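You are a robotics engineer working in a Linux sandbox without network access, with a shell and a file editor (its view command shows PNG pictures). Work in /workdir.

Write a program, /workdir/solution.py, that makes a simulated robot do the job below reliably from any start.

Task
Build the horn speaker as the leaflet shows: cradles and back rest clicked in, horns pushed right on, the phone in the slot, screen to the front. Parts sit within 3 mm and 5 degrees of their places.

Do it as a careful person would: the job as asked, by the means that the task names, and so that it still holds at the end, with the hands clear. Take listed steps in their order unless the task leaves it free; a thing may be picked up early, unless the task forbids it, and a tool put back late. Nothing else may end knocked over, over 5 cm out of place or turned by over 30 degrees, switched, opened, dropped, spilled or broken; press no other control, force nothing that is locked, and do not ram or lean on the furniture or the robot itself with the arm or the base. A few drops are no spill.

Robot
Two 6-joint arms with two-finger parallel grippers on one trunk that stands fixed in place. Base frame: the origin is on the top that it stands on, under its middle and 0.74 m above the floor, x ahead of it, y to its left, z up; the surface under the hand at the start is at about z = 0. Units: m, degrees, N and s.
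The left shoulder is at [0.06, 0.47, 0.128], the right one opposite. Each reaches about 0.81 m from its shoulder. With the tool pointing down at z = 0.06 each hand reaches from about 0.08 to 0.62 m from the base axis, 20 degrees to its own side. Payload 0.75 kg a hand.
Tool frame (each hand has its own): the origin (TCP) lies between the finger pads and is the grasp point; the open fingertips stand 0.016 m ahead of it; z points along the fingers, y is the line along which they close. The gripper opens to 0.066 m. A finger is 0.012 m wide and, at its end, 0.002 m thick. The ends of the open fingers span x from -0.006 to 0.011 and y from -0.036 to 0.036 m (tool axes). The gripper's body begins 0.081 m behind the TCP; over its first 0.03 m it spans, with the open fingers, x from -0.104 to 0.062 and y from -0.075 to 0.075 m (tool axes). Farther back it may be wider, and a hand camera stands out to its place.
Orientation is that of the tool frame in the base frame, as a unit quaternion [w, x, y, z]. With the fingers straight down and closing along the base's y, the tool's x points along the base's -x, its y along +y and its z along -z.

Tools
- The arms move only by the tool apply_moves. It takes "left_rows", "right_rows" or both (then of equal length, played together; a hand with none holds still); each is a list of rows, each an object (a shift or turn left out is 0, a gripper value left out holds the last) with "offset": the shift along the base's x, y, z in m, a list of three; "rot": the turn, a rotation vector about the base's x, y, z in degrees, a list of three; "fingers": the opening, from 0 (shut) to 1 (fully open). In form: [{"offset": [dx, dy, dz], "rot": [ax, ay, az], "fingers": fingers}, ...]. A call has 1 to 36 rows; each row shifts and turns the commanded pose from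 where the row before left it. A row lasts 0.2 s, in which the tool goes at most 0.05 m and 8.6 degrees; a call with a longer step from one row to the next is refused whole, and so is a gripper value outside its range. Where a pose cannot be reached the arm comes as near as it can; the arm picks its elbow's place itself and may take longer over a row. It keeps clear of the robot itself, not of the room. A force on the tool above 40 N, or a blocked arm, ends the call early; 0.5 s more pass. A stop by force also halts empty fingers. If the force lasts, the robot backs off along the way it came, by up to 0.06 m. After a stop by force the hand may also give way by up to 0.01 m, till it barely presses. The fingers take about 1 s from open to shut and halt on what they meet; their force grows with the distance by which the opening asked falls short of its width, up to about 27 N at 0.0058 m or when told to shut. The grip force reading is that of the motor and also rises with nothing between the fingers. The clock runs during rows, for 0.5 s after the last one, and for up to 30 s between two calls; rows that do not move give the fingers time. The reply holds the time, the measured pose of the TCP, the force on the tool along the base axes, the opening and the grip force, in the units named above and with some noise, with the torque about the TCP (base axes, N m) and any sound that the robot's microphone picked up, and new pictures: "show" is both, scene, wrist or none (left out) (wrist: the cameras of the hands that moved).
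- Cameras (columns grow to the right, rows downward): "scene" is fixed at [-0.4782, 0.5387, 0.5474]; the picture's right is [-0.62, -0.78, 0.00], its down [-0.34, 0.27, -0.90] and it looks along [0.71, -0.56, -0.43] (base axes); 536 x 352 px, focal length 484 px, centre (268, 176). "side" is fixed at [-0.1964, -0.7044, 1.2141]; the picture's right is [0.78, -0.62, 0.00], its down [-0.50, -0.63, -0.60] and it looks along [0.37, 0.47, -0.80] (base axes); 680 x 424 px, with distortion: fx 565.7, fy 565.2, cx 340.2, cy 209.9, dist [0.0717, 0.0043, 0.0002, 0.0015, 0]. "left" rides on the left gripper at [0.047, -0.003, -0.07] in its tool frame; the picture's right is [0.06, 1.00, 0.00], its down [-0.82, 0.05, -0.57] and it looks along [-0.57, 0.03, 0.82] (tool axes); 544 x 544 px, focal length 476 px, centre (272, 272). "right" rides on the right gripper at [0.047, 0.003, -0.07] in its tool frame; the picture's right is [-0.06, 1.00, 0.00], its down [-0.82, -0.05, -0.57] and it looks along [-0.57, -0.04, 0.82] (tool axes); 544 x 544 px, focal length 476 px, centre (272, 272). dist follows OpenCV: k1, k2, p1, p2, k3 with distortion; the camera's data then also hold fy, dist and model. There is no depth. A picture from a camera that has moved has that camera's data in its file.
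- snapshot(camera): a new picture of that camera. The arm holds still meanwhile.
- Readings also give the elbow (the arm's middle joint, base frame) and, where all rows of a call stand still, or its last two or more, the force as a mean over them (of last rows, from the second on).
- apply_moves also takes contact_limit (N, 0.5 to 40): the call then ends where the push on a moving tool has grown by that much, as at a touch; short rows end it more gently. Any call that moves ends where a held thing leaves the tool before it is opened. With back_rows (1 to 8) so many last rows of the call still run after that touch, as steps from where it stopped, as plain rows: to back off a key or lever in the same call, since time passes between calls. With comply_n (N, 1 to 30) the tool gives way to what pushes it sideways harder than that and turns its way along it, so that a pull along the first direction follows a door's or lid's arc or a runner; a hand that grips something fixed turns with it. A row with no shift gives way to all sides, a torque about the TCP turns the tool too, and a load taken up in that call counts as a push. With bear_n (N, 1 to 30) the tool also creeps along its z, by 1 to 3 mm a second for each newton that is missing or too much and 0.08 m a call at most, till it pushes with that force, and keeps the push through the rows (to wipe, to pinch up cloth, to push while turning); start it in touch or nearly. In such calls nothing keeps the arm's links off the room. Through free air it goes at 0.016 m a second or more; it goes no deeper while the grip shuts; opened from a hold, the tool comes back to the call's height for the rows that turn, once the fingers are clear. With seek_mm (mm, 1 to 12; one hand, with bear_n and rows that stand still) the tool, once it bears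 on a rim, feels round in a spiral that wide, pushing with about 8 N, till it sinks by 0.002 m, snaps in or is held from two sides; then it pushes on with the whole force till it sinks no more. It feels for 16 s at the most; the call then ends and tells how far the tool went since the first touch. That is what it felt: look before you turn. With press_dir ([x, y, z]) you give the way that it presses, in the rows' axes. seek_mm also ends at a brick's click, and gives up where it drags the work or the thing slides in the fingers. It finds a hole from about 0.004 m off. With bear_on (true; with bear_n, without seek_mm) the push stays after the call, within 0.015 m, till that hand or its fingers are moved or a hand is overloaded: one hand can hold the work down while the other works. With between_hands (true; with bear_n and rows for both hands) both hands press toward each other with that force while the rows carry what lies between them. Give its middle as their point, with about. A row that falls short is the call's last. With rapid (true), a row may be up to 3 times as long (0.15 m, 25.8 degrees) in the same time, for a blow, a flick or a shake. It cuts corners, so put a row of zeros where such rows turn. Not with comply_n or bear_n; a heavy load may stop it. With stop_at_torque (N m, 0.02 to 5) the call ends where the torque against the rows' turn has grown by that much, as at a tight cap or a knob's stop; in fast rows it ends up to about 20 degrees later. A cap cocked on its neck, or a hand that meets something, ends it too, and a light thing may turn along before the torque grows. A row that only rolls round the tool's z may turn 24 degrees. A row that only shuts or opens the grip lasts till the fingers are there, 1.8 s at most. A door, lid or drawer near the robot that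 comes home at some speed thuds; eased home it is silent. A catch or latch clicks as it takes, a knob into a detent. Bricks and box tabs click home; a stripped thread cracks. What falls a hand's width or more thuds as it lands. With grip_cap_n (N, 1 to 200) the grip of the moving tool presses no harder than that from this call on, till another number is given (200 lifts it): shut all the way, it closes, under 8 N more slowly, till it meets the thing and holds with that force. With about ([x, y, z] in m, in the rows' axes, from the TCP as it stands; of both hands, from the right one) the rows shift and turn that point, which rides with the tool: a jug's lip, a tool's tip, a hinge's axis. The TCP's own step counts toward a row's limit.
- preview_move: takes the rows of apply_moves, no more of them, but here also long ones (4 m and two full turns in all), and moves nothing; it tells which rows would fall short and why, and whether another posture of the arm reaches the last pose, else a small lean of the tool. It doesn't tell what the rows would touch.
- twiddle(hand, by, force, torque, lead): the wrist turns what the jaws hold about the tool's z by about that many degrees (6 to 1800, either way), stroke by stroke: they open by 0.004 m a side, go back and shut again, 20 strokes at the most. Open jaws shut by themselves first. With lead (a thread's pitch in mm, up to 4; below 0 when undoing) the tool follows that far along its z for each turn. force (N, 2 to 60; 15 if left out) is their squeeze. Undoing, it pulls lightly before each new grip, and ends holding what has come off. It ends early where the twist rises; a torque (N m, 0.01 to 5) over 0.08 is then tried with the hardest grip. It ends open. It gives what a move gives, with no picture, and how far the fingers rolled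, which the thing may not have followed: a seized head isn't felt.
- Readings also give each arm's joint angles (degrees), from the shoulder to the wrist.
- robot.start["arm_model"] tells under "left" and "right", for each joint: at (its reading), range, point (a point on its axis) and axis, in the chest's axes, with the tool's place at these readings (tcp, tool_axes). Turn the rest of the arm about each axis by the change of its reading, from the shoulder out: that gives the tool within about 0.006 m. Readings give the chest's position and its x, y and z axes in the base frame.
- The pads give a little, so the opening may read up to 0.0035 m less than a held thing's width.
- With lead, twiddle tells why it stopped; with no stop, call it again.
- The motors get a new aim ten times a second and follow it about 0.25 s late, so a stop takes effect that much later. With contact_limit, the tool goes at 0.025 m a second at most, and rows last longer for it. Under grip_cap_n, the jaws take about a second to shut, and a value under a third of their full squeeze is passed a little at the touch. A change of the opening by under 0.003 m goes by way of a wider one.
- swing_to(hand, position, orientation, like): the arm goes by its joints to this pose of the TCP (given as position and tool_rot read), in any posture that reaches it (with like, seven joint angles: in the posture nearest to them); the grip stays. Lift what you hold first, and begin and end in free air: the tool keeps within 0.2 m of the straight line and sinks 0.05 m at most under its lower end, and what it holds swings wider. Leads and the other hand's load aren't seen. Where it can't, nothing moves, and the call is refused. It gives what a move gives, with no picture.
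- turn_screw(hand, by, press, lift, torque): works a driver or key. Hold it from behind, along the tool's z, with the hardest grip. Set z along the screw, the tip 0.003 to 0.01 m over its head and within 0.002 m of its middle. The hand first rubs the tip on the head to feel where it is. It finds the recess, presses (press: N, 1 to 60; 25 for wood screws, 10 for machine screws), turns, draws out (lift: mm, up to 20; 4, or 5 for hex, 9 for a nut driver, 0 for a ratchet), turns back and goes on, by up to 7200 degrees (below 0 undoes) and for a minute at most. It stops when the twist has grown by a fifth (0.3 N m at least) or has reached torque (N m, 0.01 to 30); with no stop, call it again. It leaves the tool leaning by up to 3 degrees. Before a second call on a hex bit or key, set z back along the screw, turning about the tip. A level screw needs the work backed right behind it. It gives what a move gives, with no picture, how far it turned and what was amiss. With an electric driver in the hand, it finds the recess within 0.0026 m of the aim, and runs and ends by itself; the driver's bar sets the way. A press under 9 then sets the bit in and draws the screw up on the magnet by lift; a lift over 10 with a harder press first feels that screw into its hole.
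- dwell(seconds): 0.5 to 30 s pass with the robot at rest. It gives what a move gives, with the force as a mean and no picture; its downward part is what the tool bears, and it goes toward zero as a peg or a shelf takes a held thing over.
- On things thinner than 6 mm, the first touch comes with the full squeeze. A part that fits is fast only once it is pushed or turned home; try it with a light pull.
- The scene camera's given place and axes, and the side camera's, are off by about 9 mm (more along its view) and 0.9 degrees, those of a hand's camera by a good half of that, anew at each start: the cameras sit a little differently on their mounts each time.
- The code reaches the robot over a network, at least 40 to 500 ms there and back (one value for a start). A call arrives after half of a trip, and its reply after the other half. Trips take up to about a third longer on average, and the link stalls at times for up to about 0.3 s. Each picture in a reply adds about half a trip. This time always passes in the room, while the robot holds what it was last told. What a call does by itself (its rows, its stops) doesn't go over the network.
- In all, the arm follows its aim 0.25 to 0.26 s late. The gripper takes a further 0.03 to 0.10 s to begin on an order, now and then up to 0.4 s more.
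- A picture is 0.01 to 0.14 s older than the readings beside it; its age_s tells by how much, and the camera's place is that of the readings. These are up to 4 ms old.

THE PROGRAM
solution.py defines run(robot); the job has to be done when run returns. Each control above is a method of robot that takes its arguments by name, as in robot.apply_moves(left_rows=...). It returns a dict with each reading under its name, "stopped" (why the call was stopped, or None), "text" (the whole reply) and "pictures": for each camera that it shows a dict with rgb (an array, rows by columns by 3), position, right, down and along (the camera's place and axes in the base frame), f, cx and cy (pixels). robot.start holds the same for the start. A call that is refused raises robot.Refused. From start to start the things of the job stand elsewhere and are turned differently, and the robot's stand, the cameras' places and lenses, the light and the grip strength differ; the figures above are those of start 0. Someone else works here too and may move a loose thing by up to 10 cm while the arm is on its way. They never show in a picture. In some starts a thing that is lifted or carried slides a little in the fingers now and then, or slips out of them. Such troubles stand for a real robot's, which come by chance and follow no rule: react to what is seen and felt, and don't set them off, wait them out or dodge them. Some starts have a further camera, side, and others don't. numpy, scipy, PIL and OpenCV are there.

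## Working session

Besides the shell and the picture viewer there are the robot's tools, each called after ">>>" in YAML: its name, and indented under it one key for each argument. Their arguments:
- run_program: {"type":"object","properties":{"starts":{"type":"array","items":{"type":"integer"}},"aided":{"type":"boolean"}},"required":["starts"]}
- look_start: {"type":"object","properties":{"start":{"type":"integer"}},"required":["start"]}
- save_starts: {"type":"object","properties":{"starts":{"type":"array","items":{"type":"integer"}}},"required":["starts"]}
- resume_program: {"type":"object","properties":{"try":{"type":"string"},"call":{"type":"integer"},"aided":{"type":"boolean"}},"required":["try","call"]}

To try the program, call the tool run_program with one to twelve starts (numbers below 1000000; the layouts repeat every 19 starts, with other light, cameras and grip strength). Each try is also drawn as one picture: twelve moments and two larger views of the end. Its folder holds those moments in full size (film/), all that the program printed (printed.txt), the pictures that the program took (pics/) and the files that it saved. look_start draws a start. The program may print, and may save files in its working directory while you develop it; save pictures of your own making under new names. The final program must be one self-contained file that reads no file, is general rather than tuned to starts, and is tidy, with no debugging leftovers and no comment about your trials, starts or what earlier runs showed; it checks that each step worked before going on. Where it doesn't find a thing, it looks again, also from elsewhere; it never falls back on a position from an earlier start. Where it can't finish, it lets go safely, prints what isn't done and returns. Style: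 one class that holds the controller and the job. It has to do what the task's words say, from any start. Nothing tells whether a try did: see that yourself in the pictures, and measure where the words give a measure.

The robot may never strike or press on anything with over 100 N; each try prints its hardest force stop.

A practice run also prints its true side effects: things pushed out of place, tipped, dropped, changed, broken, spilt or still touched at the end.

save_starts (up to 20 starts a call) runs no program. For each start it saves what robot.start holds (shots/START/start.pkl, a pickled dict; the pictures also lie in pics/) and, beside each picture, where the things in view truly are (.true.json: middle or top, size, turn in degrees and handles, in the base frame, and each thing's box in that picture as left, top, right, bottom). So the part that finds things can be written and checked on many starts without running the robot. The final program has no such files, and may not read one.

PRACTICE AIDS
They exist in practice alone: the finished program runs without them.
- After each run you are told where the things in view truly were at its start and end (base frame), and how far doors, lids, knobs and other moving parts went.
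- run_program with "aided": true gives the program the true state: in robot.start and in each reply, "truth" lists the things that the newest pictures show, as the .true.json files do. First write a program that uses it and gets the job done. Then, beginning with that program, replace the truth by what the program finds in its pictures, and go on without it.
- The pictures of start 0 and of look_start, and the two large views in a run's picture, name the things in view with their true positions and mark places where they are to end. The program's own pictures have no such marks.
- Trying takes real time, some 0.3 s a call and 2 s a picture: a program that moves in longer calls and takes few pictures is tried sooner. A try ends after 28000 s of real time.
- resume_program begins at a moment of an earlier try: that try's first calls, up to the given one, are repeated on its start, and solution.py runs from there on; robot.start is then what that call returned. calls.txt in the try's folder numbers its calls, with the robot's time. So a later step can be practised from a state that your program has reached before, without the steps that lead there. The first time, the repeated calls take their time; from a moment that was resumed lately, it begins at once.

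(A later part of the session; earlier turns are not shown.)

```bash
cd /workdir && cat src/d_control.py
```

```text
class SpeakerBuilder:
    """The controller of both arms, and the job. A step that can't be done raises RuntimeError."""

    def __init__(self, robot):
        self.robot = robot
        self.readings = robot.start
        self.random = np.random.default_rng(0)
        self.footing = shift(-180)  # the robot's frame in the board's
        self.at = {}  # poses of the things that no hand holds
        self.last_seen = {name: np.array([100.0, 100, 0]) for name in PLACES}  # where to look first for a lost part
        self.placed = []  # the parts that have been put on the base
        self.doubted = None  # the part that has last been looked for again because it matched poorly
        self.clicks = 0  # how many tabs have been heard to click in, and not to pop out again
        self.arms = {hand: self.new_arm(hand) for hand in HANDS}
        for hand, arm in self.arms.items():
            arm.aim = self.joints(hand)

    def new_arm(self, hand):
        start = self.robot.start
        build = start["arm_model"][hand]
        points = 1000 * np.array([build["point"][1], build["point"][3], build["point"][5], build["tcp"]])
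        mount = inverse(self.read_tool(hand)) @ self.new_view(start["pictures"][hand], hand).pose
        return SimpleNamespace(
            shoulder=points[0] + 1000 * np.array(start["chest position"]),
            lengths=np.linalg.norm(np.diff(points, axis=0), axis=1), mount=mount, band=DEAD_BAND.copy(),
            in_step=np.zeros(6, bool),  # whether each joint's aim is known; the robot shifts it in contact
            errors=np.zeros(len(ERROR_SPREAD)), doubt=np.diag(ERROR_SPREAD ** 2), part=None, grasp=None)

    # ------------------------------------------------------------------------ where the arms are

    def read_tool(self, hand):
        pose = shift(*1000 * np.array(self.readings[hand + "_position"]))
        pose[:3, :3] = Rotation.from_quat(np.roll(self.readings[hand + "_tool_rot"], -1)).as_matrix()
        return pose

    def joints(self, hand):
        return arm_joints(self.arms[hand], self.read_tool(hand))

    def opening(self, hand):
        return 1000 * self.readings[hand + "_opening"]

    def force(self, hand):
        reading = self.readings.get(hand + "_mean force", self.readings[hand + "_wrist_force"])
        return self.footing[:3, :3] @ reading

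    def tool(self, hand, joints=None):
        """The tool's true pose, now or at the given joint angles."""
        arm = self.arms[hand]
        chain = arm_chain(arm, self.joints(hand) if joints is None else joints)
        return self.footing @ nudged(chain.tool, error_rates(chain, chain.tool[:3, 3]) @ arm.errors)

    def solve(self, hand, tool, slack=0.0):
        """The joint angles for a true pose of the tool, or None where the arm can't take it."""
        arm = self.arms[hand]
        wanted = inverse(self.footing) @ tool
        joints = arm_joints(arm, wanted)
        for _ in range(3):
            chain = arm_chain(arm, joints)
            error = error_rates(chain, chain.tool[:3, 3]) @ arm.errors
            joints = arm_joints(arm, nudged(wanted, -error))
        inside = (joints > JOINT_LOW - slack).all() and (joints < JOINT_HIGH + slack).all()
        return joints if inside else None

    def reachable(self, hand, tool):
        joints = self.solve(hand, tool, slack=6)
        if joints is None:
            raise RuntimeError(f"the {hand} arm can't reach")
        return joints

    def holder(self, name):
        return next((hand for hand, arm in self.arms.items() if arm.part == name), None)

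    def pose_of(self, name):
        hand = self.holder(name)
        return self.tool(hand) @ self.arms[hand].grasp.grip if hand else self.at[name]

    def set_pose(self, name, pose):
        hand = self.holder(name)
        if hand:
            self.arms[hand].grasp.grip = inverse(self.tool(hand)) @ pose
        else:
            self.at[name] = pose

    def arm_solids(self, hand, joints=None, opening=None, laden=True):
        """The models and poses of an arm and of what it holds."""
        arm = self.arms[hand]
        joints = self.joints(hand) if joints is None else joints
        tool = self.tool(hand, joints)
        solids = hand_solids(tool, self.opening(hand) if opening is None else opening)
        solids["forearm"] = (MODELS["link"], self.footing @ arm_chain(arm, joints).fore)
        if arm.part and laden:
            solids[arm.part] = (MODELS[KIND[arm.part]], tool @ arm.grasp.grip)
        return solids

    def things(self, without=()):
        return {name: (MODELS[KIND[name]], pose) for name, pose in self.at.items() if name not in without}

    def clearance(self, solids, obstacles, limit=20.0):
        least = min(carry(pose, shape.corners)[:, 2].min() for shape, pose in solids.values())
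        for (shape, pose), (other, other_pose) in itertools.product(solids.values(), obstacles.values()):
            if least < -3:
                break
            least = min(least, separation(shape, pose, other, other_pose, limit))
        return min(least, limit)

    # ------------------------------------------------------------------------------------ moving

    def play(self, hand, rows, **options):
        try:
            self.readings = self.robot.apply_moves(**{hand + "_rows": rows}, **options)
        except self.robot.Refused as refusal:
            raise RuntimeError(f"the robot refused a move ({refusal})") from refusal
        heard = str(self.readings.get("heard"))
        self.clicks += heard.count("snap") - heard.count("pop")

    def send(self, hand, aims, pace=35.0, fingers=None, rest=0, **options):
        """Leads the arm's aim through these joint angles; tells why it was stopped, if it was."""
        arm = self.arms[hand]
        aims, rows, passed = [arm.aim, *aims], [], [arm.aim]
        for start, end in zip(aims, aims[1:]):
            step = gap(arm_chain(arm, start).tool, arm_chain(arm, end).tool)
            distance, angle = sizes(step)
            count = int(max(distance / pace, angle / 7)) + 1
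            rows += [{"offset": list(step[:3] / count / 1000), "rot": list(step[3:] / count)}] * count
            passed += list(np.linspace(start, end, int(distance) + 2))
        rows += [{"offset": [0, 0, 0]}] * rest
        if fingers is not None:
            rows = [dict(row, fingers=min(fingers / FULL_OPENING, 1.0)) for row in rows]
        arm.aim = aims[-1]
        arm.in_step &= "bear_n" not in options
        for first in range(0, len(rows), 36):
            self.play(hand, rows[first:first + 36], **options)
            if self.readings["stopped"]:  # the aim is left on its way, as far along as the tool got
                got = self.read_tool(hand)
                arm.aim = min(passed, key=lambda aim: sum(sizes(gap(arm_chain(arm, aim).tool, got))))
                arm.in_step[:] = False
                break
        if arm.part and self.opening(hand) < max(arm.grasp.width - 8, 1.5):
            name, self.last_seen[arm.part], arm.part = arm.part, self.tool(hand)[:3, 3], None
            raise RuntimeError(f"the {name} slipped out of the fingers")
        return self.readings["stopped"]

    def drive(self, hand, path, **options):
        """Takes the arm through free air along a path of joint angles, leading each joint by its dead band."""
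        arm = self.arms[hand]
        start = self.joints(hand)
        reach = np.linalg.norm((arm_chain(arm, path[-1]).pivots[4] - arm.shoulder)[:2])
        band = arm.band * (1, 0.6 + reach / 600, 1, 1, 1, 1)  # the shoulder's friction grows with its load
        lead = first_lead = np.clip(arm.aim - start, -band - 0.3, band + 0.3)
        arm.aim = start + lead
        place, aims = start, []
        for joints in path:
            moves = np.abs(joints - place) > 0.04
            lead = np.where(moves, np.sign(joints - place) * band, lead)
            place = np.where(moves, joints, place)
            aims.append(place + lead)
        stopped = self.send(hand, aims, **options)
        if not stopped:
            end, far = self.joints(hand), np.abs(place - start) > 4
            reversed_ = (np.abs(lead - first_lead) > 1.2 * band) & ~far & arm.in_step
            short = np.clip((place - end) * np.sign(lead), -0.3, 0.3)
            arm.band = np.clip(arm.band + 0.12 * short * reversed_, 0.7 * DEAD_BAND, 2.5 * DEAD_BAND)
            trailing = ((end - start) * np.sign(lead) > 0.1) | far
            arm.aim = arm.aim + (end + np.sign(lead) * band - arm.aim) * trailing * np.where(arm.in_step, 0.5, 0.9)
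            arm.in_step |= trailing
        return stopped

    def glide(self, hand, tool, pace=12.0, **options):
        """Takes the tool straight to a pose."""
        start = self.tool(hand)
        step = gap(start, tool)
        distance, angle = sizes(step)
        count = int(max(distance / 8, angle / 4)) + 1
        path = [self.reachable(hand, nudged(start, step * (i + 1) / count)) for i in range(count)]
        return self.drive(hand, path, pace=pace, **options)

    def settle(self, hand, tool, within):
        """Corrects the tool's pose until the fingertips lie about as near to their place as asked."""
        for _ in range(2):
            if max(sizes(gap(self.tool(hand) @ PINCH, tool @ PINCH))) > within:
                self.glide(hand, tool)

    def grip(self, hand, opening):
        self.send(hand, [], fingers=opening, rest=3)

    def plan(self, hand, goal):
        """A path of joint angles to the goal that keeps the arm and its load clear, or None."""
        start = self.joints(hand)
        obstacles = {**self.things(), **self.arm_solids(OTHER[hand])}

        def room(joints):
            solids = self.arm_solids(hand, joints)
            if self.arms[hand].part:
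                shape, pose = solids[self.arms[hand].part]
                solids["slid"] = (shape, shift(z=-SLIDE) @ pose)
            return self.clearance(solids, obstacles, 17)

        ends = [(joints, self.tool(hand, joints), room(joints)) for joints in (start, goal)]

        def leg(a, b):
            count = int(max(np.abs(b - a)[:3].max() / 2.5, np.abs(b - a).max() / 6) + 0.98)
            return [a + (b - a) * (i + 1) / count for i in range(count)]

        def free(joints):
            return room(joints) >= min(15, *(there - 1.5 + 0.7 * np.abs(joints - end).max() for end, _, there in ends))

        def raised(pose, height):
            for pull in (0, 0.1, 0.2):
                towards = carry(self.footing, self.arms[hand].shoulder)[:2] - pose[:2, 3]
                joints = self.solve(hand, shift(*pull * towards, max(0, height - pose[2, 3])) @ pose)
                if joints is not None:
                    return joints
            return None

        def detours():
            yield []
            for attempt in range(80):
                height, back = 140 + 50 * (attempt % 4), 60 * (attempt // 4 % 2)
                first, last = (pose @ shift(z=-back) for _, pose, _ in ends)
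                middle = (start + goal) / 2 + self.random.normal(0, (20, 15, 15, 10, 15, 15)) - (0, 15, 0, 0, 0, 0)
                yield [raised(first, 0), raised(first, height),
                       np.clip(middle, JOINT_LOW, JOINT_HIGH) if attempt >= 8 else None,
                       raised(last, height), raised(last, 0)]

        for detour in detours():
            stops = [start] + [joints for joints in detour if joints is not None] + [goal]
            path = [joints for a, b in zip(stops, stops[1:]) for joints in leg(a, b)] or [goal]
            if all(free(path[i]) for i in self.random.permutation(len(path))):
                return path
        return None

    def travel(self, hand, goal, **options):
        """Takes the arm to joint angles, round whatever is in the way."""
        path = self.plan(hand, goal)
        if path is None:
            raise RuntimeError(f"the {hand} arm finds no free way")
        stopped = self.drive(hand, path, **options)
        if stopped:
            raise RuntimeError(f"the {hand} arm was stopped on its way: {stopped}")

    def park(self, hand):
        home = arm_joints(self.arms[hand], shift(230, SIDE[hand] * 360, 250) @ pointing(-SIDE[hand] * 45))
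        if np.abs(home - self.joints(hand)).max() > 5:
            self.travel(hand, home)

    def swing(self, hand, point, move):
        """The turn of the wrist alone that moves a point sideways; the wrist has little friction."""
        chain = arm_chain(self.arms[hand], self.joints(hand))
        lever = carry(inverse(self.footing), point) - chain.pivots[4]
        spin = np.cross(lever, move @ self.footing[:3, :3]) / (lever @ lever) / RAD
        return np.r_[0, 0, 0, np.linalg.solve(chain.axes[3:].T, spin)]

    def flex(self, hand, point, force):
        """How far the aim has to lie beyond the joints for a point to push with a force."""
        rates = jacobian(arm_chain(self.arms[hand], self.joints(hand)), carry(inverse(self.footing), point))[:3]
        return (force @ self.footing[:3, :3]) @ rates / RAD / STIFFNESS

    def rub(self, hand, changes, newtons, pace=0.7, rest=2):
        """Leads the aim through these changes of the joints while the tool bears down."""
        aims = [self.arms[hand].aim + change for change in changes]
        self.send(hand, aims, pace=pace, rest=rest, bear_n=newtons, press_dir=list(DOWN))

    def relax(self, hand):
        """Gives way until the tool no longer presses on anything."""
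        for _ in range(4):
            self.send(hand, [], rest=3)
            if np.linalg.norm(self.force(hand)) < 3:
                break
            change = self.flex(hand, self.tool(hand)[:3, 3], 0.7 * self.force(hand))
            self.send(hand, [self.arms[hand].aim + change], pace=4)
        self.arms[hand].aim = self.joints(hand)
```

```bash
cd /workdir && cat src/e_seeing.py src/f_finding.py
```

```text
    # ------------------------------------------------------------------------------------ seeing

    def new_view(self, picture, hand):
        pose = shift(*1000 * np.array(picture["position"]))
        pose[:3, :3] = Rotation.from_matrix(np.array([picture[k] for k in ("right", "down", "along")]).T).as_matrix()
        return SimpleNamespace(
            hand=hand, pose=pose, focal=picture["f"], centre=np.array([picture["cx"], picture["cy"]]) - 0.5,
            image=cv2.GaussianBlur(picture["rgb"].astype(np.float32), (0, 0), 0.7),
            size=np.array(picture["rgb"].shape[1::-1]))

    def photograph(self, hand):
        """A picture from a hand's camera, with the camera's pose as far as the arm's is known."""
        self.play(hand, [{"offset": [0, 0, 0]}], show="wrist")
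        view = self.new_view(self.readings["pictures"][hand], hand)
        view.joints = {each: self.joints(each) for each in HANDS}
        view.openings = {each: self.opening(each) for each in HANDS}
        self.expect(view)
        return view

    def camera_rates(self, view):
        arm = self.arms[view.hand]
        chain = arm_chain(arm, view.joints[view.hand])
        return np.kron(np.eye(2), self.footing[:3, :3]) @ error_rates(chain, (chain.tool @ arm.mount)[:3, 3])

    def camera(self, view):
        return self.tool(view.hand, view.joints[view.hand]) @ self.arms[view.hand].mount

    def expect(self, view):
        rates = self.camera_rates(view)
        view.pose = view.expected = self.camera(view)
        view.doubt = np.sqrt(np.diag(rates @ self.arms[view.hand].doubt @ rates.T)) + spread(0.5, 0.2)

    def learn(self, view):
        """Updates the arm's errors by where the camera was found to be."""
        arm, rates = self.arms[view.hand], self.camera_rates(view)
        noise = np.linalg.inv(view.information / 6 + np.diag(spread(50, 20) ** -2)) + np.diag(spread(0.3, 0.1) ** 2)
        gain = arm.doubt @ rates.T @ np.linalg.inv(rates @ arm.doubt @ rates.T + noise)
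        arm.errors = arm.errors + gain @ gap(self.camera(view), view.pose)
        arm.doubt = arm.doubt - gain @ rates @ arm.doubt + np.diag(ERROR_DRIFT ** 2)

    def scene(self, view, poses=None):
        """All that is known to stand before a view; poses overrides where things are."""
        tool, other = view.pose @ inverse(self.arms[view.hand].mount), OTHER[view.hand]
        scene = self.arm_solids(other, view.joints[other], view.openings[other], laden=False)
        own = hand_solids(tool, view.openings[view.hand])
        scene.update({"own " + name: own[name] for name in ("finger+", "finger-")})
        held = {arm.part: self.pose_of(arm.part) for arm in self.arms.values() if arm.part}
        for name, pose in {**self.at, **held, **(poses or {})}.items():
            hand = self.holder(name)
            if hand:  # the arm has crept since the picture was taken
                pose = self.tool(hand, view.joints[hand]) @ inverse(self.tool(hand)) @ pose
            scene[name] = (MODELS[KIND[name]], pose)
        return scene

    def landmarks(self):
        return [name for name in self.at if name not in ["stand", "leaflet", *self.placed]]

    def fit(self, views, guesses=None, doubts=None, radii=(8, 5, 3, 2, 2), cameras=True):
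        """Fits the cameras' poses, and those of the guessed things, to the edges in the pictures.

        Gives for each guessed thing its pose, and the number and share of its edge points that match.
        """
        guesses = guesses or {}
        poses, loose = dict(guesses), list(guesses)
        names = loose + [name for name in self.landmarks() if cameras and name not in loose]
        doubt = [doubts[name] for name in loose] + [view.doubt if cameras else spread(1e-3, 1e-3) for view in views]
        prior = np.concatenate(doubt) ** -2 * 4
        middles = [shift(*MODELS[KIND[name]].middle) for name in loose]
        for radius in radii:
            columns = []
            for v, view in enumerate(views):
                edges = visible_edges(view, self.scene(view, poses), names)
                offset, weight = match_edges(view, edges, radius)
                rate = np.zeros((len(offset), len(loose) + len(views), 6))
                rate[:, len(loose) + v] = -edge_rates(view, edges, view.pose[:3, 3])
                for k, name in enumerate(loose):
                    rate[:, k] = edge_rates(view, edges, (poses[name] @ middles[k])[:3, 3]) * (edges.owner == k)[:, None]
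                columns.append((rate.reshape(len(offset), len(prior)), offset, weight, edges.owner, np.full(len(offset), v)))
            rates, offsets, weights, owners, sources = (np.concatenate(column) for column in zip(*columns))
            pull = [gap(poses[name] @ middle, guesses[name] @ middle) for name, middle in zip(loose, middles)]
            pull += [gap(view.pose, view.expected) * cameras for view in views]
            step, information = robust_step(rates, offsets, weights, radius, prior, np.concatenate(pull))
            for k, name in enumerate(loose):
                poses[name] = nudged(poses[name] @ middles[k], step[6 * k:6 * k + 6]) @ inverse(middles[k])
            for k, view in enumerate(views if cameras else [], len(loose)):
                view.pose = nudged(view.pose, step[6 * k:6 * k + 6])
        matched = (weights > 0) & (np.abs(offsets - rates @ step) < 1)

        def tally(among):
            return matched[among].sum(), matched[among].sum() / max(among.sum(), 1)

        for v, view in enumerate(views if cameras else []):
            own = slice(6 * (len(loose) + v), 6 * (len(loose) + v + 1))
            steady = np.isin(owners, [k for k, name in enumerate(names) if name in self.landmarks()]) & (sources == v)
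            view.count, view.share = tally(steady)
            view.found = view.count > 80 and view.share > 0.45
            view.information = information[own, own]
        return {name: SimpleNamespace(pose=poses[name], **dict(zip(("count", "share"), tally(owners == k))))
                for k, name in enumerate(loose)}

    def locate(self, view):
        """Finds the camera's true pose from the known things that it shows; tells if they match."""
        doubt = view.doubt[3:].max()
        if doubt > 0.5:
            edges = visible_edges(view, self.scene(view), self.landmarks())
            reach = min(3 * doubt + 1, 8)
            swings, rolls = np.arange(-reach, reach, 0.5), np.arange(-(reach // 1.5), reach // 1.5 + 1) * 1.5
            poses = pose_grid(about_x=swings, about_y=swings, about_z=rolls) @ inverse(view.pose)
            view.pose = inverse(poses[template_scores(view, edges, poses).argmax()])
        self.fit([view], radii=(10, 7, 5, 3, 2, 2) if doubt > 0.5 else (6, 3, 2))
        if not view.found:
            view.pose = view.expected
        return view.found

    def look(self, hand):
        view = self.photograph(hand)
        self.locate(view)
        return view

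    def trace(self, views, name, guess, pivot, reach, doubt):
        """Searches round a guessed pose, by moves of about reach at the pivot, for where a part's edges match."""
        edges = [visible_edges(view, self.scene(view, {name: guess}), [name]) for view in views]
        shown = [(view, edge, view.focal / np.linalg.norm(edge.points - view.pose[:3, 3], axis=1).mean())
                 for view, edge in zip(views, edges) if len(edge.points)]
        steps, best = np.zeros((1, 6)), guess
        for part, blur in ((1, 1.8), (0.3, 1.1), (0.1, 0.6)) if shown else ():
            tries = np.repeat(steps, 3000 // len(steps), 0) + self.random.normal(0, part * reach, (3000, 6))
            steps = np.vstack([steps, tries])
            moves = pivot @ poses_from(steps) @ inverse(pivot)
            scores = sum(template_scores(view, edge, inverse(view.pose) @ moves, max(blur * scale, 1.5))
                         * np.sqrt(len(edge.points)) for view, edge, scale in shown)
            steps, best = steps[np.argsort(-scores)[:30]], moves[scores.argmax()] @ guess
        fits = [self.fit(views, {name: pose}, {name: 1.5 * doubt}, cameras=False)[name] for pose in (guess, best)]
        return max(fits, key=lambda found: found.count * found.share)

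    def measure(self, views, name=None, wide=1.0, doubt=spread(2, 2)):
        """Updates the arms' errors and the poses of the speaker's parts; a named part is searched for more widely."""
        if not views:
            raise RuntimeError("there is no room for a camera")
        guesses = {each: self.pose_of(each) for each in ["base", *self.placed]}
        doubts = {each: PLAY[KIND[each]] for each in guesses}
        found = self.fit(views, guesses, doubts)
        if name:
            guess, hand = self.pose_of(name), self.holder(name)
            pivot, reach = shift(*carry(guess, MODELS[KIND[name]].middle)), 2.5 * doubt
            if hand:
                slip = next((view.pose @ inverse(view.expected) for view in views if view.hand == hand), np.eye(4))
                guess, pivot, reach = slip @ guess, slip @ self.tool(hand) @ PINCH, spread((5, 0.7, 6), (0.7, 8, 0.7))
            guesses = {each: thing.pose for each, thing in found.items()}
            guesses[name], doubts[name] = self.trace(views, name, guess, pivot, wide * reach, doubt).pose, doubt
            found = self.fit(views, guesses, doubts, radii=(4, 3, 2))
        for view in views:
            if view.found:
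                self.learn(view)
        for each, thing in found.items():
            thing.sure = thing.share > 0.45 and thing.count > 25
            if thing.sure:
                self.set_pose(each, thing.pose)
        return found

    def calibrate_mount(self, views):
        """Finds where the camera sits on its hand from the outline of the fingers in its pictures."""
        arm = self.arms[views[0].hand]
        corners = np.array([(-23.8, 6.6, -50), (0.3, 0, 16), (10.3, 0, 16), (10.3, 1.5, 16), (19.4, 21.5, -30)])

        def outline(view, mount):
            points, across, half = [], [], view.openings[view.hand] / 2
            for side, (a, b, count) in itertools.product(BOTH, ((1, 0, 30), (1, 2, 10), (3, 4, 30))):
                end = corners[a] + (corners[b] - corners[a]) * (0.45 if count > 10 else 1)
                line = np.linspace(corners[a], end, count + 2)[1:-1] + (0, half, 0)
                pixels = project(view, carry(inverse(mount), line * (1, side, 1)))
                inner = project(view, carry(inverse(mount), (4, side * (half + 5), 2)))
                normal = (pixels[-1] - pixels[0])[::-1] * (-1, 1)
                normal *= np.sign(normal @ (pixels[0] - inner)) / np.linalg.norm(normal)
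                points.append(line * (1, side, 1))
                across.append(np.tile(normal, (count, 1)))
            points = np.vstack(points)
            return SimpleNamespace(points=points, across=np.vstack(across), step=np.ones((len(points), 3)),
                                   pixels=project(view, carry(inverse(mount), points)))

        across, along = np.arange(-12, 12.1, 1), np.arange(-20, 20.1, 2.5)
        poses = pose_grid(across, across, along) @ inverse(arm.mount)
        scores = sum(template_scores(view, outline(view, arm.mount), poses, blur=3) for view in views)
        mount = inverse(poses[scores.argmax()])
        for radius in (10, 6, 4, 3, 2, 2):
            rates, offsets, weights = [], [], []
            for view in views:
                edges = outline(view, mount)
                offset, weight = match_edges(view, edges, radius)
                rates.append(-edge_rates(SimpleNamespace(pose=mount, focal=view.focal), edges, mount[:3, 3]))
                offsets.append(offset)
                weights.append(weight * ((edges.pixels > 2) & (edges.pixels < view.size - 3)).all(1))
            step, _ = robust_step(np.vstack(rates), np.concatenate(offsets), np.concatenate(weights), radius,
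                                  spread(5, 0.3) ** -2 * 4, gap(mount, arm.mount))
            mount = nudged(mount, step)
        arm.mount = mount

    def find_board(self, view):
        """Looks for the board all over the table; leaves the view's pose in the board's frame."""
        self.expect(view)
        seen_from = view.pose
        edges = visible_edges(view, self.things(), ["base"])
        moves = pose_grid(np.arange(-100, 101, 5), np.arange(-160, 161, 5), about_z=np.arange(-24, 25, 4))
        scores = template_scores(view, edges, inverse(seen_from) @ moves, blur=3)
        for _ in range(4):
            best = moves[scores.argmax()]
            view.pose = view.expected = inverse(best) @ seen_from
            view.doubt = spread(20, 4)
            self.fit([view], radii=(14, 10, 7))
            view.expected, view.doubt = view.pose, spread(10, 1.5)
            if self.locate(view) and view.share > 0.55:
                return True
            scores[np.linalg.norm(moves[:, :3, 3] - best[:3, 3], axis=1) < 20] = 0
        return False

    def follow_board(self, view):
        """Checks if the board has slid on the table, and takes that into account."""
        if self.find_board(view) and view.count > 300:
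            camera = self.camera(view)
            change = turn(z=gap(camera, view.pose)[5])
            change[:2, 3] = (view.pose - change @ camera)[:2, 3]
            self.footing = change @ self.footing
            self.at.update({name: change @ self.at[name] for name in ("stand", "leaflet")})
            self.note("board", gap(np.eye(4), change), view.share, view.count)
        self.expect(view)
        self.locate(view)

    def viewpoint(self, hand, focus, yaw, lean, distance, avoid=(), subject=()):
        """Joint angles from which the camera sees a point, as near to the wanted way as there is room."""
        arm = self.arms[hand]
        others = [self.arm_solids(OTHER[hand]), *avoid]
        obstacles = {**self.things(), **{(i, name): solid for i, solids in enumerate(others) for name, solid in solids.items()}}
        screen = {**self.things(subject), **{name: solid for name, solid in others[-1].items() if name not in subject}}
        changes = itertools.product((0, -15, 15, -30, 30, -50, 50), (0, -10, 10, -20, 20, -35), (0, 35, 70, -25, 120))
        for d_yaw, d_lean, d_far in sorted(changes, key=lambda c: abs(c[0]) / 15 + abs(c[1]) / 10 + abs(c[2]) / 30):
            camera = pointing(yaw + d_yaw, lean + d_lean) @ arm.mount
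            camera[:3, 3] = focus - (distance + d_far) * (camera[:3, 2] - 0.08 * camera[:3, 1])
            joints = self.solve(hand, camera @ inverse(arm.mount))
            if joints is None or self.clearance(self.arm_solids(hand, joints, FULL_OPENING), obstacles, 26) < 25:
                continue
            lens = SimpleNamespace(pose=camera, focal=500.0, centre=np.zeros(2))
            spot = carry(inverse(camera), focus)
            pixels = project(lens, spot) + [(0, 0), (30, 0), (-30, 0), (0, 30), (0, -30)]
            if (cast(lens, pixels, screen)[0] > spot[2] - 45).sum() >= 4:
                return joints
        return None

    def look_at(self, hand, focus, yaw, lean, distance, **options):
        """A located picture of a point, or None if there is no room for the camera."""
        joints = self.viewpoint(hand, np.array(focus, float), yaw, lean, distance, **options)
        if joints is None:
            return None
        self.travel(hand, joints, fingers=FULL_OPENING)
        view = self.look(hand)
        if not view.found:
            self.follow_board(view)
        return view

    def survey(self):
        """Finds the board, and calibrates the cameras' mounts and the arms. Gives the pictures."""
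        self.at = {}
        for hand in HANDS:
            self.park(hand)
        views = {hand: [] for hand in HANDS}
        for hand in HANDS:
            for y, z, yaw, opening in ((190, 230, -90, 30), (220, 250, -80, 48), (200, 240, -95, 66)):
                tool = shift(190, SIDE[hand] * y, z) @ pointing(SIDE[hand] * yaw) @ poses_from(self.random.normal(0, spread(5, 1), (1, 6)))[0]
                self.travel(hand, arm_joints(self.arms[hand], tool), fingers=opening, rest=3)
                views[hand].append(self.photograph(hand))
            self.calibrate_mount(views[hand])
        self.at = {"board": np.eye(4), "base": np.eye(4), **HOLDERS}
        firsts = [next(filter(self.find_board, views[hand][::-1]), None) for hand in HANDS]
        if not all(firsts):
            raise RuntimeError("the parts board isn't in sight")
        found, read = (np.array([pose[:2, 3] for pose in poses])
                       for poses in ([view.pose for view in firsts], map(self.camera, firsts)))
        change = turn(z=(np.arctan2(*(found[0] - found[1])[::-1]) - np.arctan2(*(read[0] - read[1])[::-1])) / RAD)
        change[:2, 3] = found.mean(0) - change[:2, :2] @ read.mean(0)
        self.footing = self.at["stand"] = change @ self.footing
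        for first in firsts:
            self.learn(first)
            for view in views[first.hand]:
                if view is not first:
                    self.expect(view)
                    if self.locate(view):
                        self.learn(view)
        return views["left"] + views["right"]

    # ----------------------------------------------------------------------------------- finding

    def lookouts(self, hand):
        """Pictures, one after another, of the table on a hand's side."""
        for focus, yaw, lean, distance in (((130, 250, 30), -20, -15, 330), ((130, 90, 40), -35, -10, 310),
                                           ((60, 200, 30), -110, -25, 330), ((60, 340, 30), -10, -25, 330),
                                           ((-70, 150, 20), -130, -20, 320), ((230, 330, 20), -30, -15, 300)):
            side = SIDE[hand]
            view = self.look_at(hand, np.array(focus) * (1, side, 1), side * yaw, lean, distance)
            if view:
                self.measure([view])
                yield view

    def find_leaflet(self, views):
        shape = MODELS["leaflet"]
        del self.at["leaflet"]
        maps = [colour_map(view, self.scene(view)) for view in views]
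        poses = pose_grid(np.arange(220, 381, 20), np.arange(-250, 251, 25), about_z=np.arange(-32, 33, 8))
        poses = evolve(maps, shape, poses, self.random, spread((15, 15, 0), (0, 0, 5)), 4, 4)
        fits = [self.fit(views, {"leaflet": pose}, {"leaflet": spread((10, 20, 0.01), (0.01, 0.01, 4))},
                         radii=(20, 14, 10, 7, 5, 3), cameras=False)["leaflet"] for pose in poses]
        self.at["leaflet"] = max(fits, key=lambda found: found.count).pose

    def judge(self, views, maps, name, poses):
        """Of these poses of a part and their look-alikes, the one that the pictures bear out best."""
        shape = MODELS[KIND[name]]

        def tried(pose):
            found = self.fit(views, {name: pose}, {name: spread(8, 8)}, radii=(10, 7, 5, 3, 2), cameras=False)[name]
            found.colour = colour_scores(maps, shape, found.pose[None], 600)[0]
            found.sure = found.share > 0.55 and found.count > 100 and found.colour > 0.05
            found.merit = max(found.colour, 0.01) * found.share ** 2 * (carry(found.pose, shape.corners)[:, 2].min() > -4)
            return found

        best = max(map(tried, poses), key=lambda found: found.merit)
        return max([best, *(tried(best.pose @ flip) for flip in FLIPS[KIND[name]][1:])], key=lambda found: found.merit)

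    def recognise(self, views, name):
        """Searches pictures for a part, anywhere and in any stance."""
        shape = MODELS[KIND[name]]
        self.at.pop(name, None)
        maps = [colour_map(view, self.scene(view)) for view in views]
        poses = evolve(maps, shape, proposals(maps, shape, self.random), self.random, spread(12, 15), 7, 30)
        return self.judge(views, maps, name, poses)

    def look_round(self, point, distance, subject):
        """Pictures of a point from two sides, by the hand that is nearer to it."""
        hand = "left" if carry(inverse(self.footing), point)[1] > 0 else "right"
        self.park(OTHER[hand])
        away = point - carry(self.footing, self.arms[hand].shoulder)
        yaw = np.arctan2(away[1], away[0]) / RAD
        views = [self.look_at(hand, point, yaw + change, -5, distance, subject=subject) for change in (-45, 45)]
        views = [view for view in views if view]
        if views:
            self.measure(views)
        return views

    def hunt(self, name, views=()):
        """Finds a part that isn't where it was thought to be: near there first, then all over the table."""
        views, shape = list(views), MODELS[KIND[name]]
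        self.at.pop(name, None)
        if not views:
            views = self.look_round(np.r_[self.last_seen[name][:2], 25], 330, [])
        further = itertools.chain(*map(self.lookouts, HANDS[::1 if self.last_seen[name][1] > 0 else -1]))
        while True:
            found = self.recognise(views, name) if views else None
            if found and found.colour > 0.05:
                self.at[name] = found.pose
                close = self.look_round(carry(found.pose, shape.middle), 230, [name])
                del self.at[name]
                views = views[-8:] + close
                found = self.recognise(views, name)
                self.note("hunt", name, carry(found.pose, shape.middle), found.pose[2, :3], "%.2f %.2f" % (found.share, found.colour), found.count)
                if found.sure and close:
                    self.at[name] = found.pose
                    return
            more = list(itertools.islice(further, 2))
            if not more:
                raise RuntimeError(f"the {name} is nowhere to be seen")
            views = views[-8:] + more

    def take_stock(self):
        """Finds out where everything is."""
        views = self.survey()
        self.at["leaflet"] = shift(270)
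        for hand in HANDS:
            self.park(OTHER[hand])
            views += itertools.islice(self.lookouts(hand), 3 if hand == "left" else 2)
        self.find_leaflet(views)
        missing = ["duct"]
        for name, pose in HOLDERS.items():
            found = self.fit(views, {name: pose}, {name: RESTING}, cameras=False)[name]
            self.note("stock", name, "%.2f" % found.share, gap(pose, found.pose))
            self.at[name] = found.pose
            if found.share < 0.5:
                missing.append(name)
                del self.at[name]
        for name in missing:
            found = self.recognise(views, name)
            self.note("found", name, carry(found.pose, MODELS[KIND[name]].middle), found.pose[2, :3], "%.2f %.2f" % (found.share, found.colour), found.count)
            if found.sure:
                self.at[name] = found.pose
            else:
                self.hunt(name, views)
```

```bash
cd /workdir && cat src/g_handling.py
```

```text
    # ---------------------------------------------------------------------------- choosing a hold

    def strain(self, hand, tool):
        """How awkward a pose of the tool is for the arm; infinite where it can't be taken."""
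        joints = self.solve(hand, tool) if tool[2, 2] < -0.3 else None
        if joints is None:
            return np.inf
        lean = np.arccos(np.clip(-tool[2, 2], -1, 1)) / RAD
        tight = np.minimum(joints - JOINT_LOW, JOINT_HIGH - joints)
        return (lean / 25) ** 2 + (np.clip(1 - tight / 25, 0, 1) ** 2).sum() * 3 + abs(joints[5]) / 200

    def holds(self, poses, grasps, hands=HANDS):
        """The ways in which the arms could hold a part at one of these poses, if there is room."""
        holds = [SimpleNamespace(hand=hand, pose=pose, grasp=grasp, opening=None,
                                 cost=grasp.cost + self.strain(hand, pose @ inverse(grasp.grip)))
                 for hand, pose, grasp in itertools.product(hands, poses, grasps)]
        return [hold for hold in holds if hold.cost < 15]

    def check_room(self, name, hold):
        """Finds the opening with which the hand best fits round the part; the less room, the higher the cost."""
        if hold.opening is not None:
            return
        hand, width, tool = hold.hand, hold.grasp.width, hold.pose @ inverse(hold.grasp.grip)
        hold.opening, room = 0, 0
        joints, *ways = (self.solve(hand, pose) for pose in (tool, tool @ shift(z=-55), shift(z=LIFT) @ tool))
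        part = {} if hold.grasp is self.arms[hand].grasp else {name: (MODELS[KIND[name]], hold.pose)}
        if all(way is not None for way in ways) and self.clearance(hand_solids(tool, width + 3), part, 2) > 0.5:
            for opening in np.minimum(width + np.array([20, 14, 8]), FULL_OPENING):
                clear = self.clearance(self.arm_solids(hand, joints, opening, laden=False), self.things([name]), 8)
                room, hold.opening = max((room, hold.opening), (min(clear, (opening - width) / 2), opening))
                if clear >= 8:
                    break
        hold.cost += max(6 - room, 0) / 1.5 if room > 1 else np.inf

    def meeting(self, name, take, put):
        """A pose in the air at which one hand can take a part over from the other, or None."""
        holds = sorted((take, put), key=lambda hold: hold.hand)
        left, right = (inverse(hold.grasp.grip) for hold in holds)
        if left[:3, 2] @ right[:3, 2] < -0.55:
            return None
        for backs in ((0, 0), (0, -25), (-25, 0)):
            hands = [hand_solids(shift(z=999) @ tool @ shift(z=back), min(hold.grasp.width + 16, FULL_OPENING))
                     for tool, back, hold in zip((left, right), backs, holds)]
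            if self.clearance(*hands, 8) < 7:
                return None
        wrists = carry(left, (0, 0, -150)) - carry(right, (0, 0, -150))
        level = np.eye(4)
        level[:3, :3] = Rotation.align_vectors(
            [DOWN, (0, 1, 0)], [left[:3, 2] + right[:3, 2], wrists / np.linalg.norm(wrists)], (20, 1))[0].as_matrix()
        for yaw in (0, 20, -20, 40, -40):
            pose = self.footing @ shift(190, 0, 260) @ turn(z=yaw) @ level @ shift(*-MODELS[KIND[name]].middle)
            tools = [(hand, pose @ tool @ shift(z=back))
                     for hand, tool in zip(HANDS, (left, right)) for back in (0, -55)]
            if all(self.strain(hand, tool) < 10 for hand, tool in tools) and all(
                    self.clearance(self.arm_solids(hand, self.solve(hand, tool), laden=False), self.things([name])) > 15
                    for hand, tool in tools):
                return pose
        return None

    def choose_route(self, name):
        """The best holds to take a part and to put it in its place, and where it changes hands, if it does."""
        grasps, hand = GRASPS[KIND[name]], self.holder(name)
        places = [self.at["base"] @ PLACES[name] @ alike for alike in ALIKE[KIND[name]]]
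        if hand:
            grasp = self.arms[hand].grasp
            takes = [SimpleNamespace(hand=hand, grasp=grasp, opening=0, cost=0)]
            puts = self.holds(places, [grasp], [hand]) + self.holds(places, grasps, [OTHER[hand]])
        else:
            takes, puts = self.holds([self.at[name]], grasps), self.holds(places, grasps)

        def cost(take, put):
            return take.cost / 2 + put.cost + HAND_OVER_COST * (take.hand != put.hand)

        routes = [(cost(take, put), take, put) for take, put in itertools.product(takes, puts)
                  if take.hand != put.hand or take.grasp is put.grasp]
        best, least = None, np.inf
        for bound, take, put in sorted(routes, key=lambda route: route[0])[:30000]:
            if bound >= least:
                break
            for hold in (take, put):
                if cost(take, put) < least:
                    self.check_room(name, hold)
            if cost(take, put) < least:
                meeting = None if take.hand == put.hand else self.meeting(name, take, put)
                if take.hand == put.hand or meeting is not None:
                    best, least = (take, put, meeting), cost(take, put)
        return best

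    # ---------------------------------------------------------------------- taking and letting go

    def reach_for(self, name, hold, doubt=RESTING):
        """Brings the open hand up to a part and measures the part from there."""
        hand = hold.hand
        self.travel(hand, self.reachable(hand, self.pose_of(name) @ inverse(hold.grasp.grip) @ shift(z=-55)),
                    fingers=FULL_OPENING)
        giver = [self.photograph(OTHER[hand])] if self.holder(name) else []
        return self.measure([self.look(hand), *giver], name, doubt=doubt)[name]

    def take_hold(self, name, hold):
        hand, width = hold.hand, hold.grasp.width
        pose = self.pose_of(name)
        tool = shift(z=-hold.grasp.deeper) @ pose @ inverse(hold.grasp.grip)
        self.grip(hand, hold.opening)
        self.settle(hand, tool @ shift(z=-35), within=1.5)
        for _ in range(3):
            if not self.glide(hand, tool, contact_limit=10):
                break
        else:
            raise RuntimeError(f"the {hand} hand met something on its way to the {name}")
        self.settle(hand, tool, within=1.2)
        self.grip(hand, 0)
        if not width - 4.5 < self.opening(hand) < width + 3:
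            self.grip(hand, hold.opening)
            raise RuntimeError(f"the fingers missed the {name}")
        self.at.pop(name, None)
        pinched = inverse(hold.grasp.grip) @ PINCH
        off = gap(PINCH, inverse(self.tool(hand)) @ pose @ pinched) * (1, 0, 1, 0, 1, 0)  # the fingers centre it
        self.arms[hand].part, self.arms[hand].grasp = name, new_grasp(nudged(PINCH, off) @ inverse(pinched), width)

    def pick(self, name, hold):
        """Makes sure that a part is still there, takes it and lifts it clear."""
        self.last_seen[name] = carry(hold.pose, MODELS[KIND[name]].middle)
        found = self.reach_for(name, hold)
        self.note("pick", "%.2f" % found.share, found.count, gap(hold.pose, found.pose))
        in_holder = name in HOLDERS and sizes(gap(HOLDERS[name], hold.pose))[0] < 5
        poor = found.share < 0.8 and not in_holder and self.doubted != name
        self.doubted = name if poor else None
        if poor or not found.sure or max(sizes(gap(hold.pose, found.pose))) > 8:
            del self.at[name]
            raise RuntimeError(f"the {name} isn't where it was")
        self.take_hold(name, hold)
        if self.glide(hold.hand, shift(z=LIFT) @ self.tool(hold.hand)):
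            raise RuntimeError(f"the {name} didn't come up freely")

    def lose_track(self, hand):
        """Breaks off a step when the pictures don't show how a part is held; the second time it is laid down."""
        name, grasp = self.arms[hand].part, self.arms[hand].grasp
        if grasp.unclear:
            self.recover()
            self.set_down(hand)
        grasp.unclear = True
        raise RuntimeError(f"it can't be made out how the {name} sits in the fingers")

    def hand_over(self, name, put, meeting):
        """Passes a part to the other hand, which takes it as it has to be held at its place."""
        giver = OTHER[put.hand]
        self.park(put.hand)
        self.travel(giver, self.reachable(giver, meeting @ inverse(self.arms[giver].grasp.grip)))
        found = self.reach_for(name, put, spread(2, 2))
        self.note("meet", "%.2f" % found.share, found.count, gap(meeting, found.pose))
        if not found.sure:
            self.lose_track(giver)
        self.take_hold(name, SimpleNamespace(hand=put.hand, grasp=put.grasp, opening=put.grasp.width + 16))
        self.arms[giver].part = None
        self.grip(giver, self.arms[giver].grasp.width + 16)
        self.draw_back(giver)

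    def open_hand(self, hand, opening):
        arm = self.arms[hand]
        self.relax(hand)
        self.at[arm.part], arm.part = self.pose_of(arm.part), None
        self.grip(hand, opening)

    def draw_back(self, hand):
        self.glide(hand, self.tool(hand) @ shift(z=-55))

    def set_down(self, hand):
        """Lays what a hand holds on a free spot."""
        arm = self.arms[hand]
        name, shape, poses = arm.part, MODELS[KIND[arm.part]], []
        for stance, yaw, spot in itertools.product(stances(shape), range(0, 360, 45), FREE_SPOTS):
            pose = turn(z=yaw)
            pose[:3, :3] = pose[:3, :3] @ stance
            pose[:3, 3] = spot - np.r_[carry(pose, shape.middle)[:2], carry(pose, shape.corners)[:, 2].min() - 2]
            poses.append(pose)
        arm.grasp.cost = 0
        holds = self.holds(poses, [arm.grasp], [hand])
        for hold in holds:
            room = self.clearance({name: (shape, shift(z=4) @ hold.pose)}, self.things(["board"]), 30)
            hold.cost += carry(hold.pose, shape.middle)[2] / 10 - room / 10 if room > 5 else np.inf
        for hold in sorted(holds, key=lambda hold: hold.cost):
            self.check_room(name, hold)
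            if np.isfinite(hold.cost):
                break
        else:
            raise RuntimeError(f"there is no room to lay the {name} down")
        self.park(OTHER[hand])
        self.travel(hand, self.reachable(hand, shift(z=LIFT) @ hold.pose @ inverse(arm.grasp.grip)))
        self.bring(hand, hold.pose, contact_limit=6)
        self.open_hand(hand, hold.opening)
        self.draw_back(hand)
        self.last_seen[name] = carry(self.at.pop(name), shape.middle)

    # ----------------------------------------------------------------------------------- fitting

    def bring(self, hand, pose, pace=12.0, **options):
        """Moves the held part straight to a pose."""
        return self.glide(hand, pose @ inverse(self.arms[hand].grasp.grip), pace, **options)

    def present(self, hand, hover, place):
        """Holds a part ready near its place and measures how it sits in the fingers, from several sides."""
        arm, watcher = self.arms[hand], OTHER[hand]
        name, shape = arm.part, MODELS[KIND[arm.part]]
        distance, angle = sizes(gap(self.pose_of(name), hover))
        if distance > 30 or angle > 25:
            self.park(watcher)
            self.travel(hand, self.reachable(hand, shift(z=30) @ hover @ inverse(arm.grasp.grip)))
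        self.bring(hand, hover)
        placing = self.solve(hand, place @ inverse(arm.grasp.grip), slack=8)
        avoid = [self.arm_solids(hand, placing)] if placing is not None else []
        focus = carry(hover, shape.middle * (1, 1, 0.4))
        views = [self.look_at(watcher, focus, SIDE[hand] * yaw, 20, 210, avoid=avoid, subject=[name])
                 for yaw in ((90,) if KIND[name] == "horn" else (130, 50))]
        views = [view for view in views if view] + [self.photograph(hand)]
        g0 = arm.grasp.grip
        found = self.measure(views, name)[name]
        if not found.sure or found.share < 0.55:
            found = self.measure(views, name, wide=2.5)[name]
        self.note("present", "%.2f" % found.share, found.count, gap(g0, arm.grasp.grip), np.array([v.share for v in views]))
        if not found.sure:
            self.lose_track(hand)

    def glance(self, hand):
        """Measures the held part again with both cameras from where they are."""
        self.measure([self.look(OTHER[hand]), self.photograph(hand)], self.arms[hand].part)

    def plug(self, hand, place):
        """Puts a tab into its slot, one corner first, and presses it till it clicks. Tells if it did."""
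        name, grip, clicks = self.arms[hand].part, self.arms[hand].grasp.grip, self.clicks
        axis, half = TABS[KIND[name]]

        def tilted(way):
            return place @ shift(*(half - 3) * way) @ shift(z=8) @ turn(*np.cross((0, 0, 7), way)) @ shift(*-half * way)

        def trouble(way):
            tool = tilted(way) @ inverse(grip)
            room = self.clearance(hand_solids(shift(z=-3) @ tool, self.opening(hand)), self.things(), 12)
            return self.strain(hand, shift(z=15) @ tool) - room

        way = min((np.eye(3)[axis], -np.eye(3)[axis]), key=trouble)
        along, up = place[:3, :3] @ way, place[:3, 2]
        across = np.cross(up, along)
        corner = shift(*half * way)
        mouth = place @ corner @ shift(z=8)

        def tip():
            return (self.pose_of(name) @ corner)[:3, 3]

        def offset():
            return np.array([along, across, up]) @ (tip() - mouth[:3, 3])

        def sweep(reach):
            return [self.swing(hand, tip(), across * (side * reach - offset()[1])) for side in (1, -1, 0)]

        for height, pace in ((15, 12), (8, 3), (2, 3)):
            self.bring(hand, shift(*height * up) @ tilted(way), pace)
        self.note("above", offset())
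        self.rub(hand, [self.swing(hand, tip(), (-3 - offset()[0]) * along - offset()[1] * across)], 1, rest=6)
        for reach in (2.5, 3, 4, 5):
            self.note("touch", offset(), self.force(hand))
            if offset()[2] < -1.5 or offset()[0] > -0.5:
                break
            self.rub(hand, sweep(reach), 1 if offset()[2] < 1.5 else 2)
        if offset()[2] > -1.5:
            return False
        pushed = 0
        while offset()[0] < -0.4 and pushed < 6:
            push = self.flex(hand, tip(), 2 * along)
            self.rub(hand, [push / 2] + [push + change for change in sweep(1)], 1, pace=1.2)
            pushed += 2
            self.note("push", offset(), self.force(hand), gap(place, self.pose_of(name))[3:])
        part = self.pose_of(name) @ corner
        upright = nudged(part, np.r_[0, 0, 0, gap(part, mouth)[3:]]) @ inverse(grip @ corner)
        change = self.reachable(hand, upright) - self.joints(hand)
        self.rub(hand, [change * (i + 1) / 8 for i in range(8)] + [change + side for side in sweep(1)], 2, pace=1.2)
        self.note("upright", gap(place, self.pose_of(name)), self.force(hand), self.clicks)
        if gap(place, self.pose_of(name))[2] > 6 and self.clicks <= clicks:
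            return False
        self.rub(hand, [self.flex(hand, tip(), -pushed * along)], 3, pace=4)
        for newtons in (6, 10, 15):
            if self.clicks <= clicks:
                self.rub(hand, [], newtons, rest=8)
                self.note("press", gap(place, self.pose_of(name)), self.force(hand), self.clicks)
        if self.clicks <= clicks:
            self.glance(hand)
        return self.clicks > clicks or abs(gap(place, self.pose_of(name))[2]) < 1.2

    def lower(self, hand, place, depth, across):
        """Lowers a part into its place, feeling across where it catches. Tells if it got there."""
        name = self.arms[hand].part

        def offset():
            return self.pose_of(name)[:3, 3] - place[:3, 3]

        def sink(height, **options):
            aside = offset()[:2] * (np.abs(offset()[:2]) < 0.9)  # the arm can't correct less than this
            self.bring(hand, shift(*aside, height) @ place, **options)

        for above in (14, 8, 3):
            sink(depth + above, pace=4)
        self.note("above", gap(place, self.pose_of(name)))
        reaches = [4, 3, 2]
        for _ in range(16):
            before = offset()[2]
            sink(max(before - (7 if before > depth - 3 else 12), -1), pace=2, contact_limit=5)
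            self.note("slide", gap(place, self.pose_of(name)), self.force(hand), bool(self.readings["stopped"]), self.clicks)
            if offset()[2] < 1 or before - offset()[2] < 1.5:
                self.glance(hand)
                self.note("glance", gap(place, self.pose_of(name)))
                if offset()[2] < 1.8 or not reaches:
                    break
                if self.force(hand)[2] > 2 or self.readings["stopped"] or offset()[2] > depth - 3:
                    reach, point = reaches.pop(), self.pose_of(name)[:3, 3]
                    self.rub(hand, [self.swing(hand, point, across * (side * reach - across @ offset()))
                                    for side in (1, -1, 0)], 2)
                    self.note("feel", gap(place, self.pose_of(name)), self.force(hand), self.clicks)
        return offset()[2] < 2.5

    def slide_on(self, hand, place):
        """Slides a horn over the end of the duct, watching that the duct stays. Tells if it went on."""
        name, depth = self.arms[hand].part, DEPTHS["horn"]

        def seat():
            return self.place_for(name, place, "duct")

        def offset():
            return (inverse(seat()) @ self.pose_of(name))[:3, 3]

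        for out in (10, 5, 3, 3):
            self.bring(hand, seat() @ shift(-depth - out), pace=3)
            self.note("before", gap(seat(), self.pose_of(name)))
            if out == 3 and np.abs(offset()[1:]).max() < 1.1:
                break
        start = seat()
        for goal, lag in ((depth - 4, 2.5), (depth - 12, 5), (9, 6), (0.5, 7)):
            self.bring(hand, start @ shift(-goal), pace=2)
            self.glance(hand)
            self.note("on", goal, gap(seat(), self.pose_of(name)), self.at["duct"][:3, 3], self.force(hand), self.clicks)
            if -offset()[0] > goal + lag + max(0, (inverse(start) @ place)[0, 3]):
                break
        return -offset()[0] < 14

    def note(self, *words):
        print("  ", *words)
```

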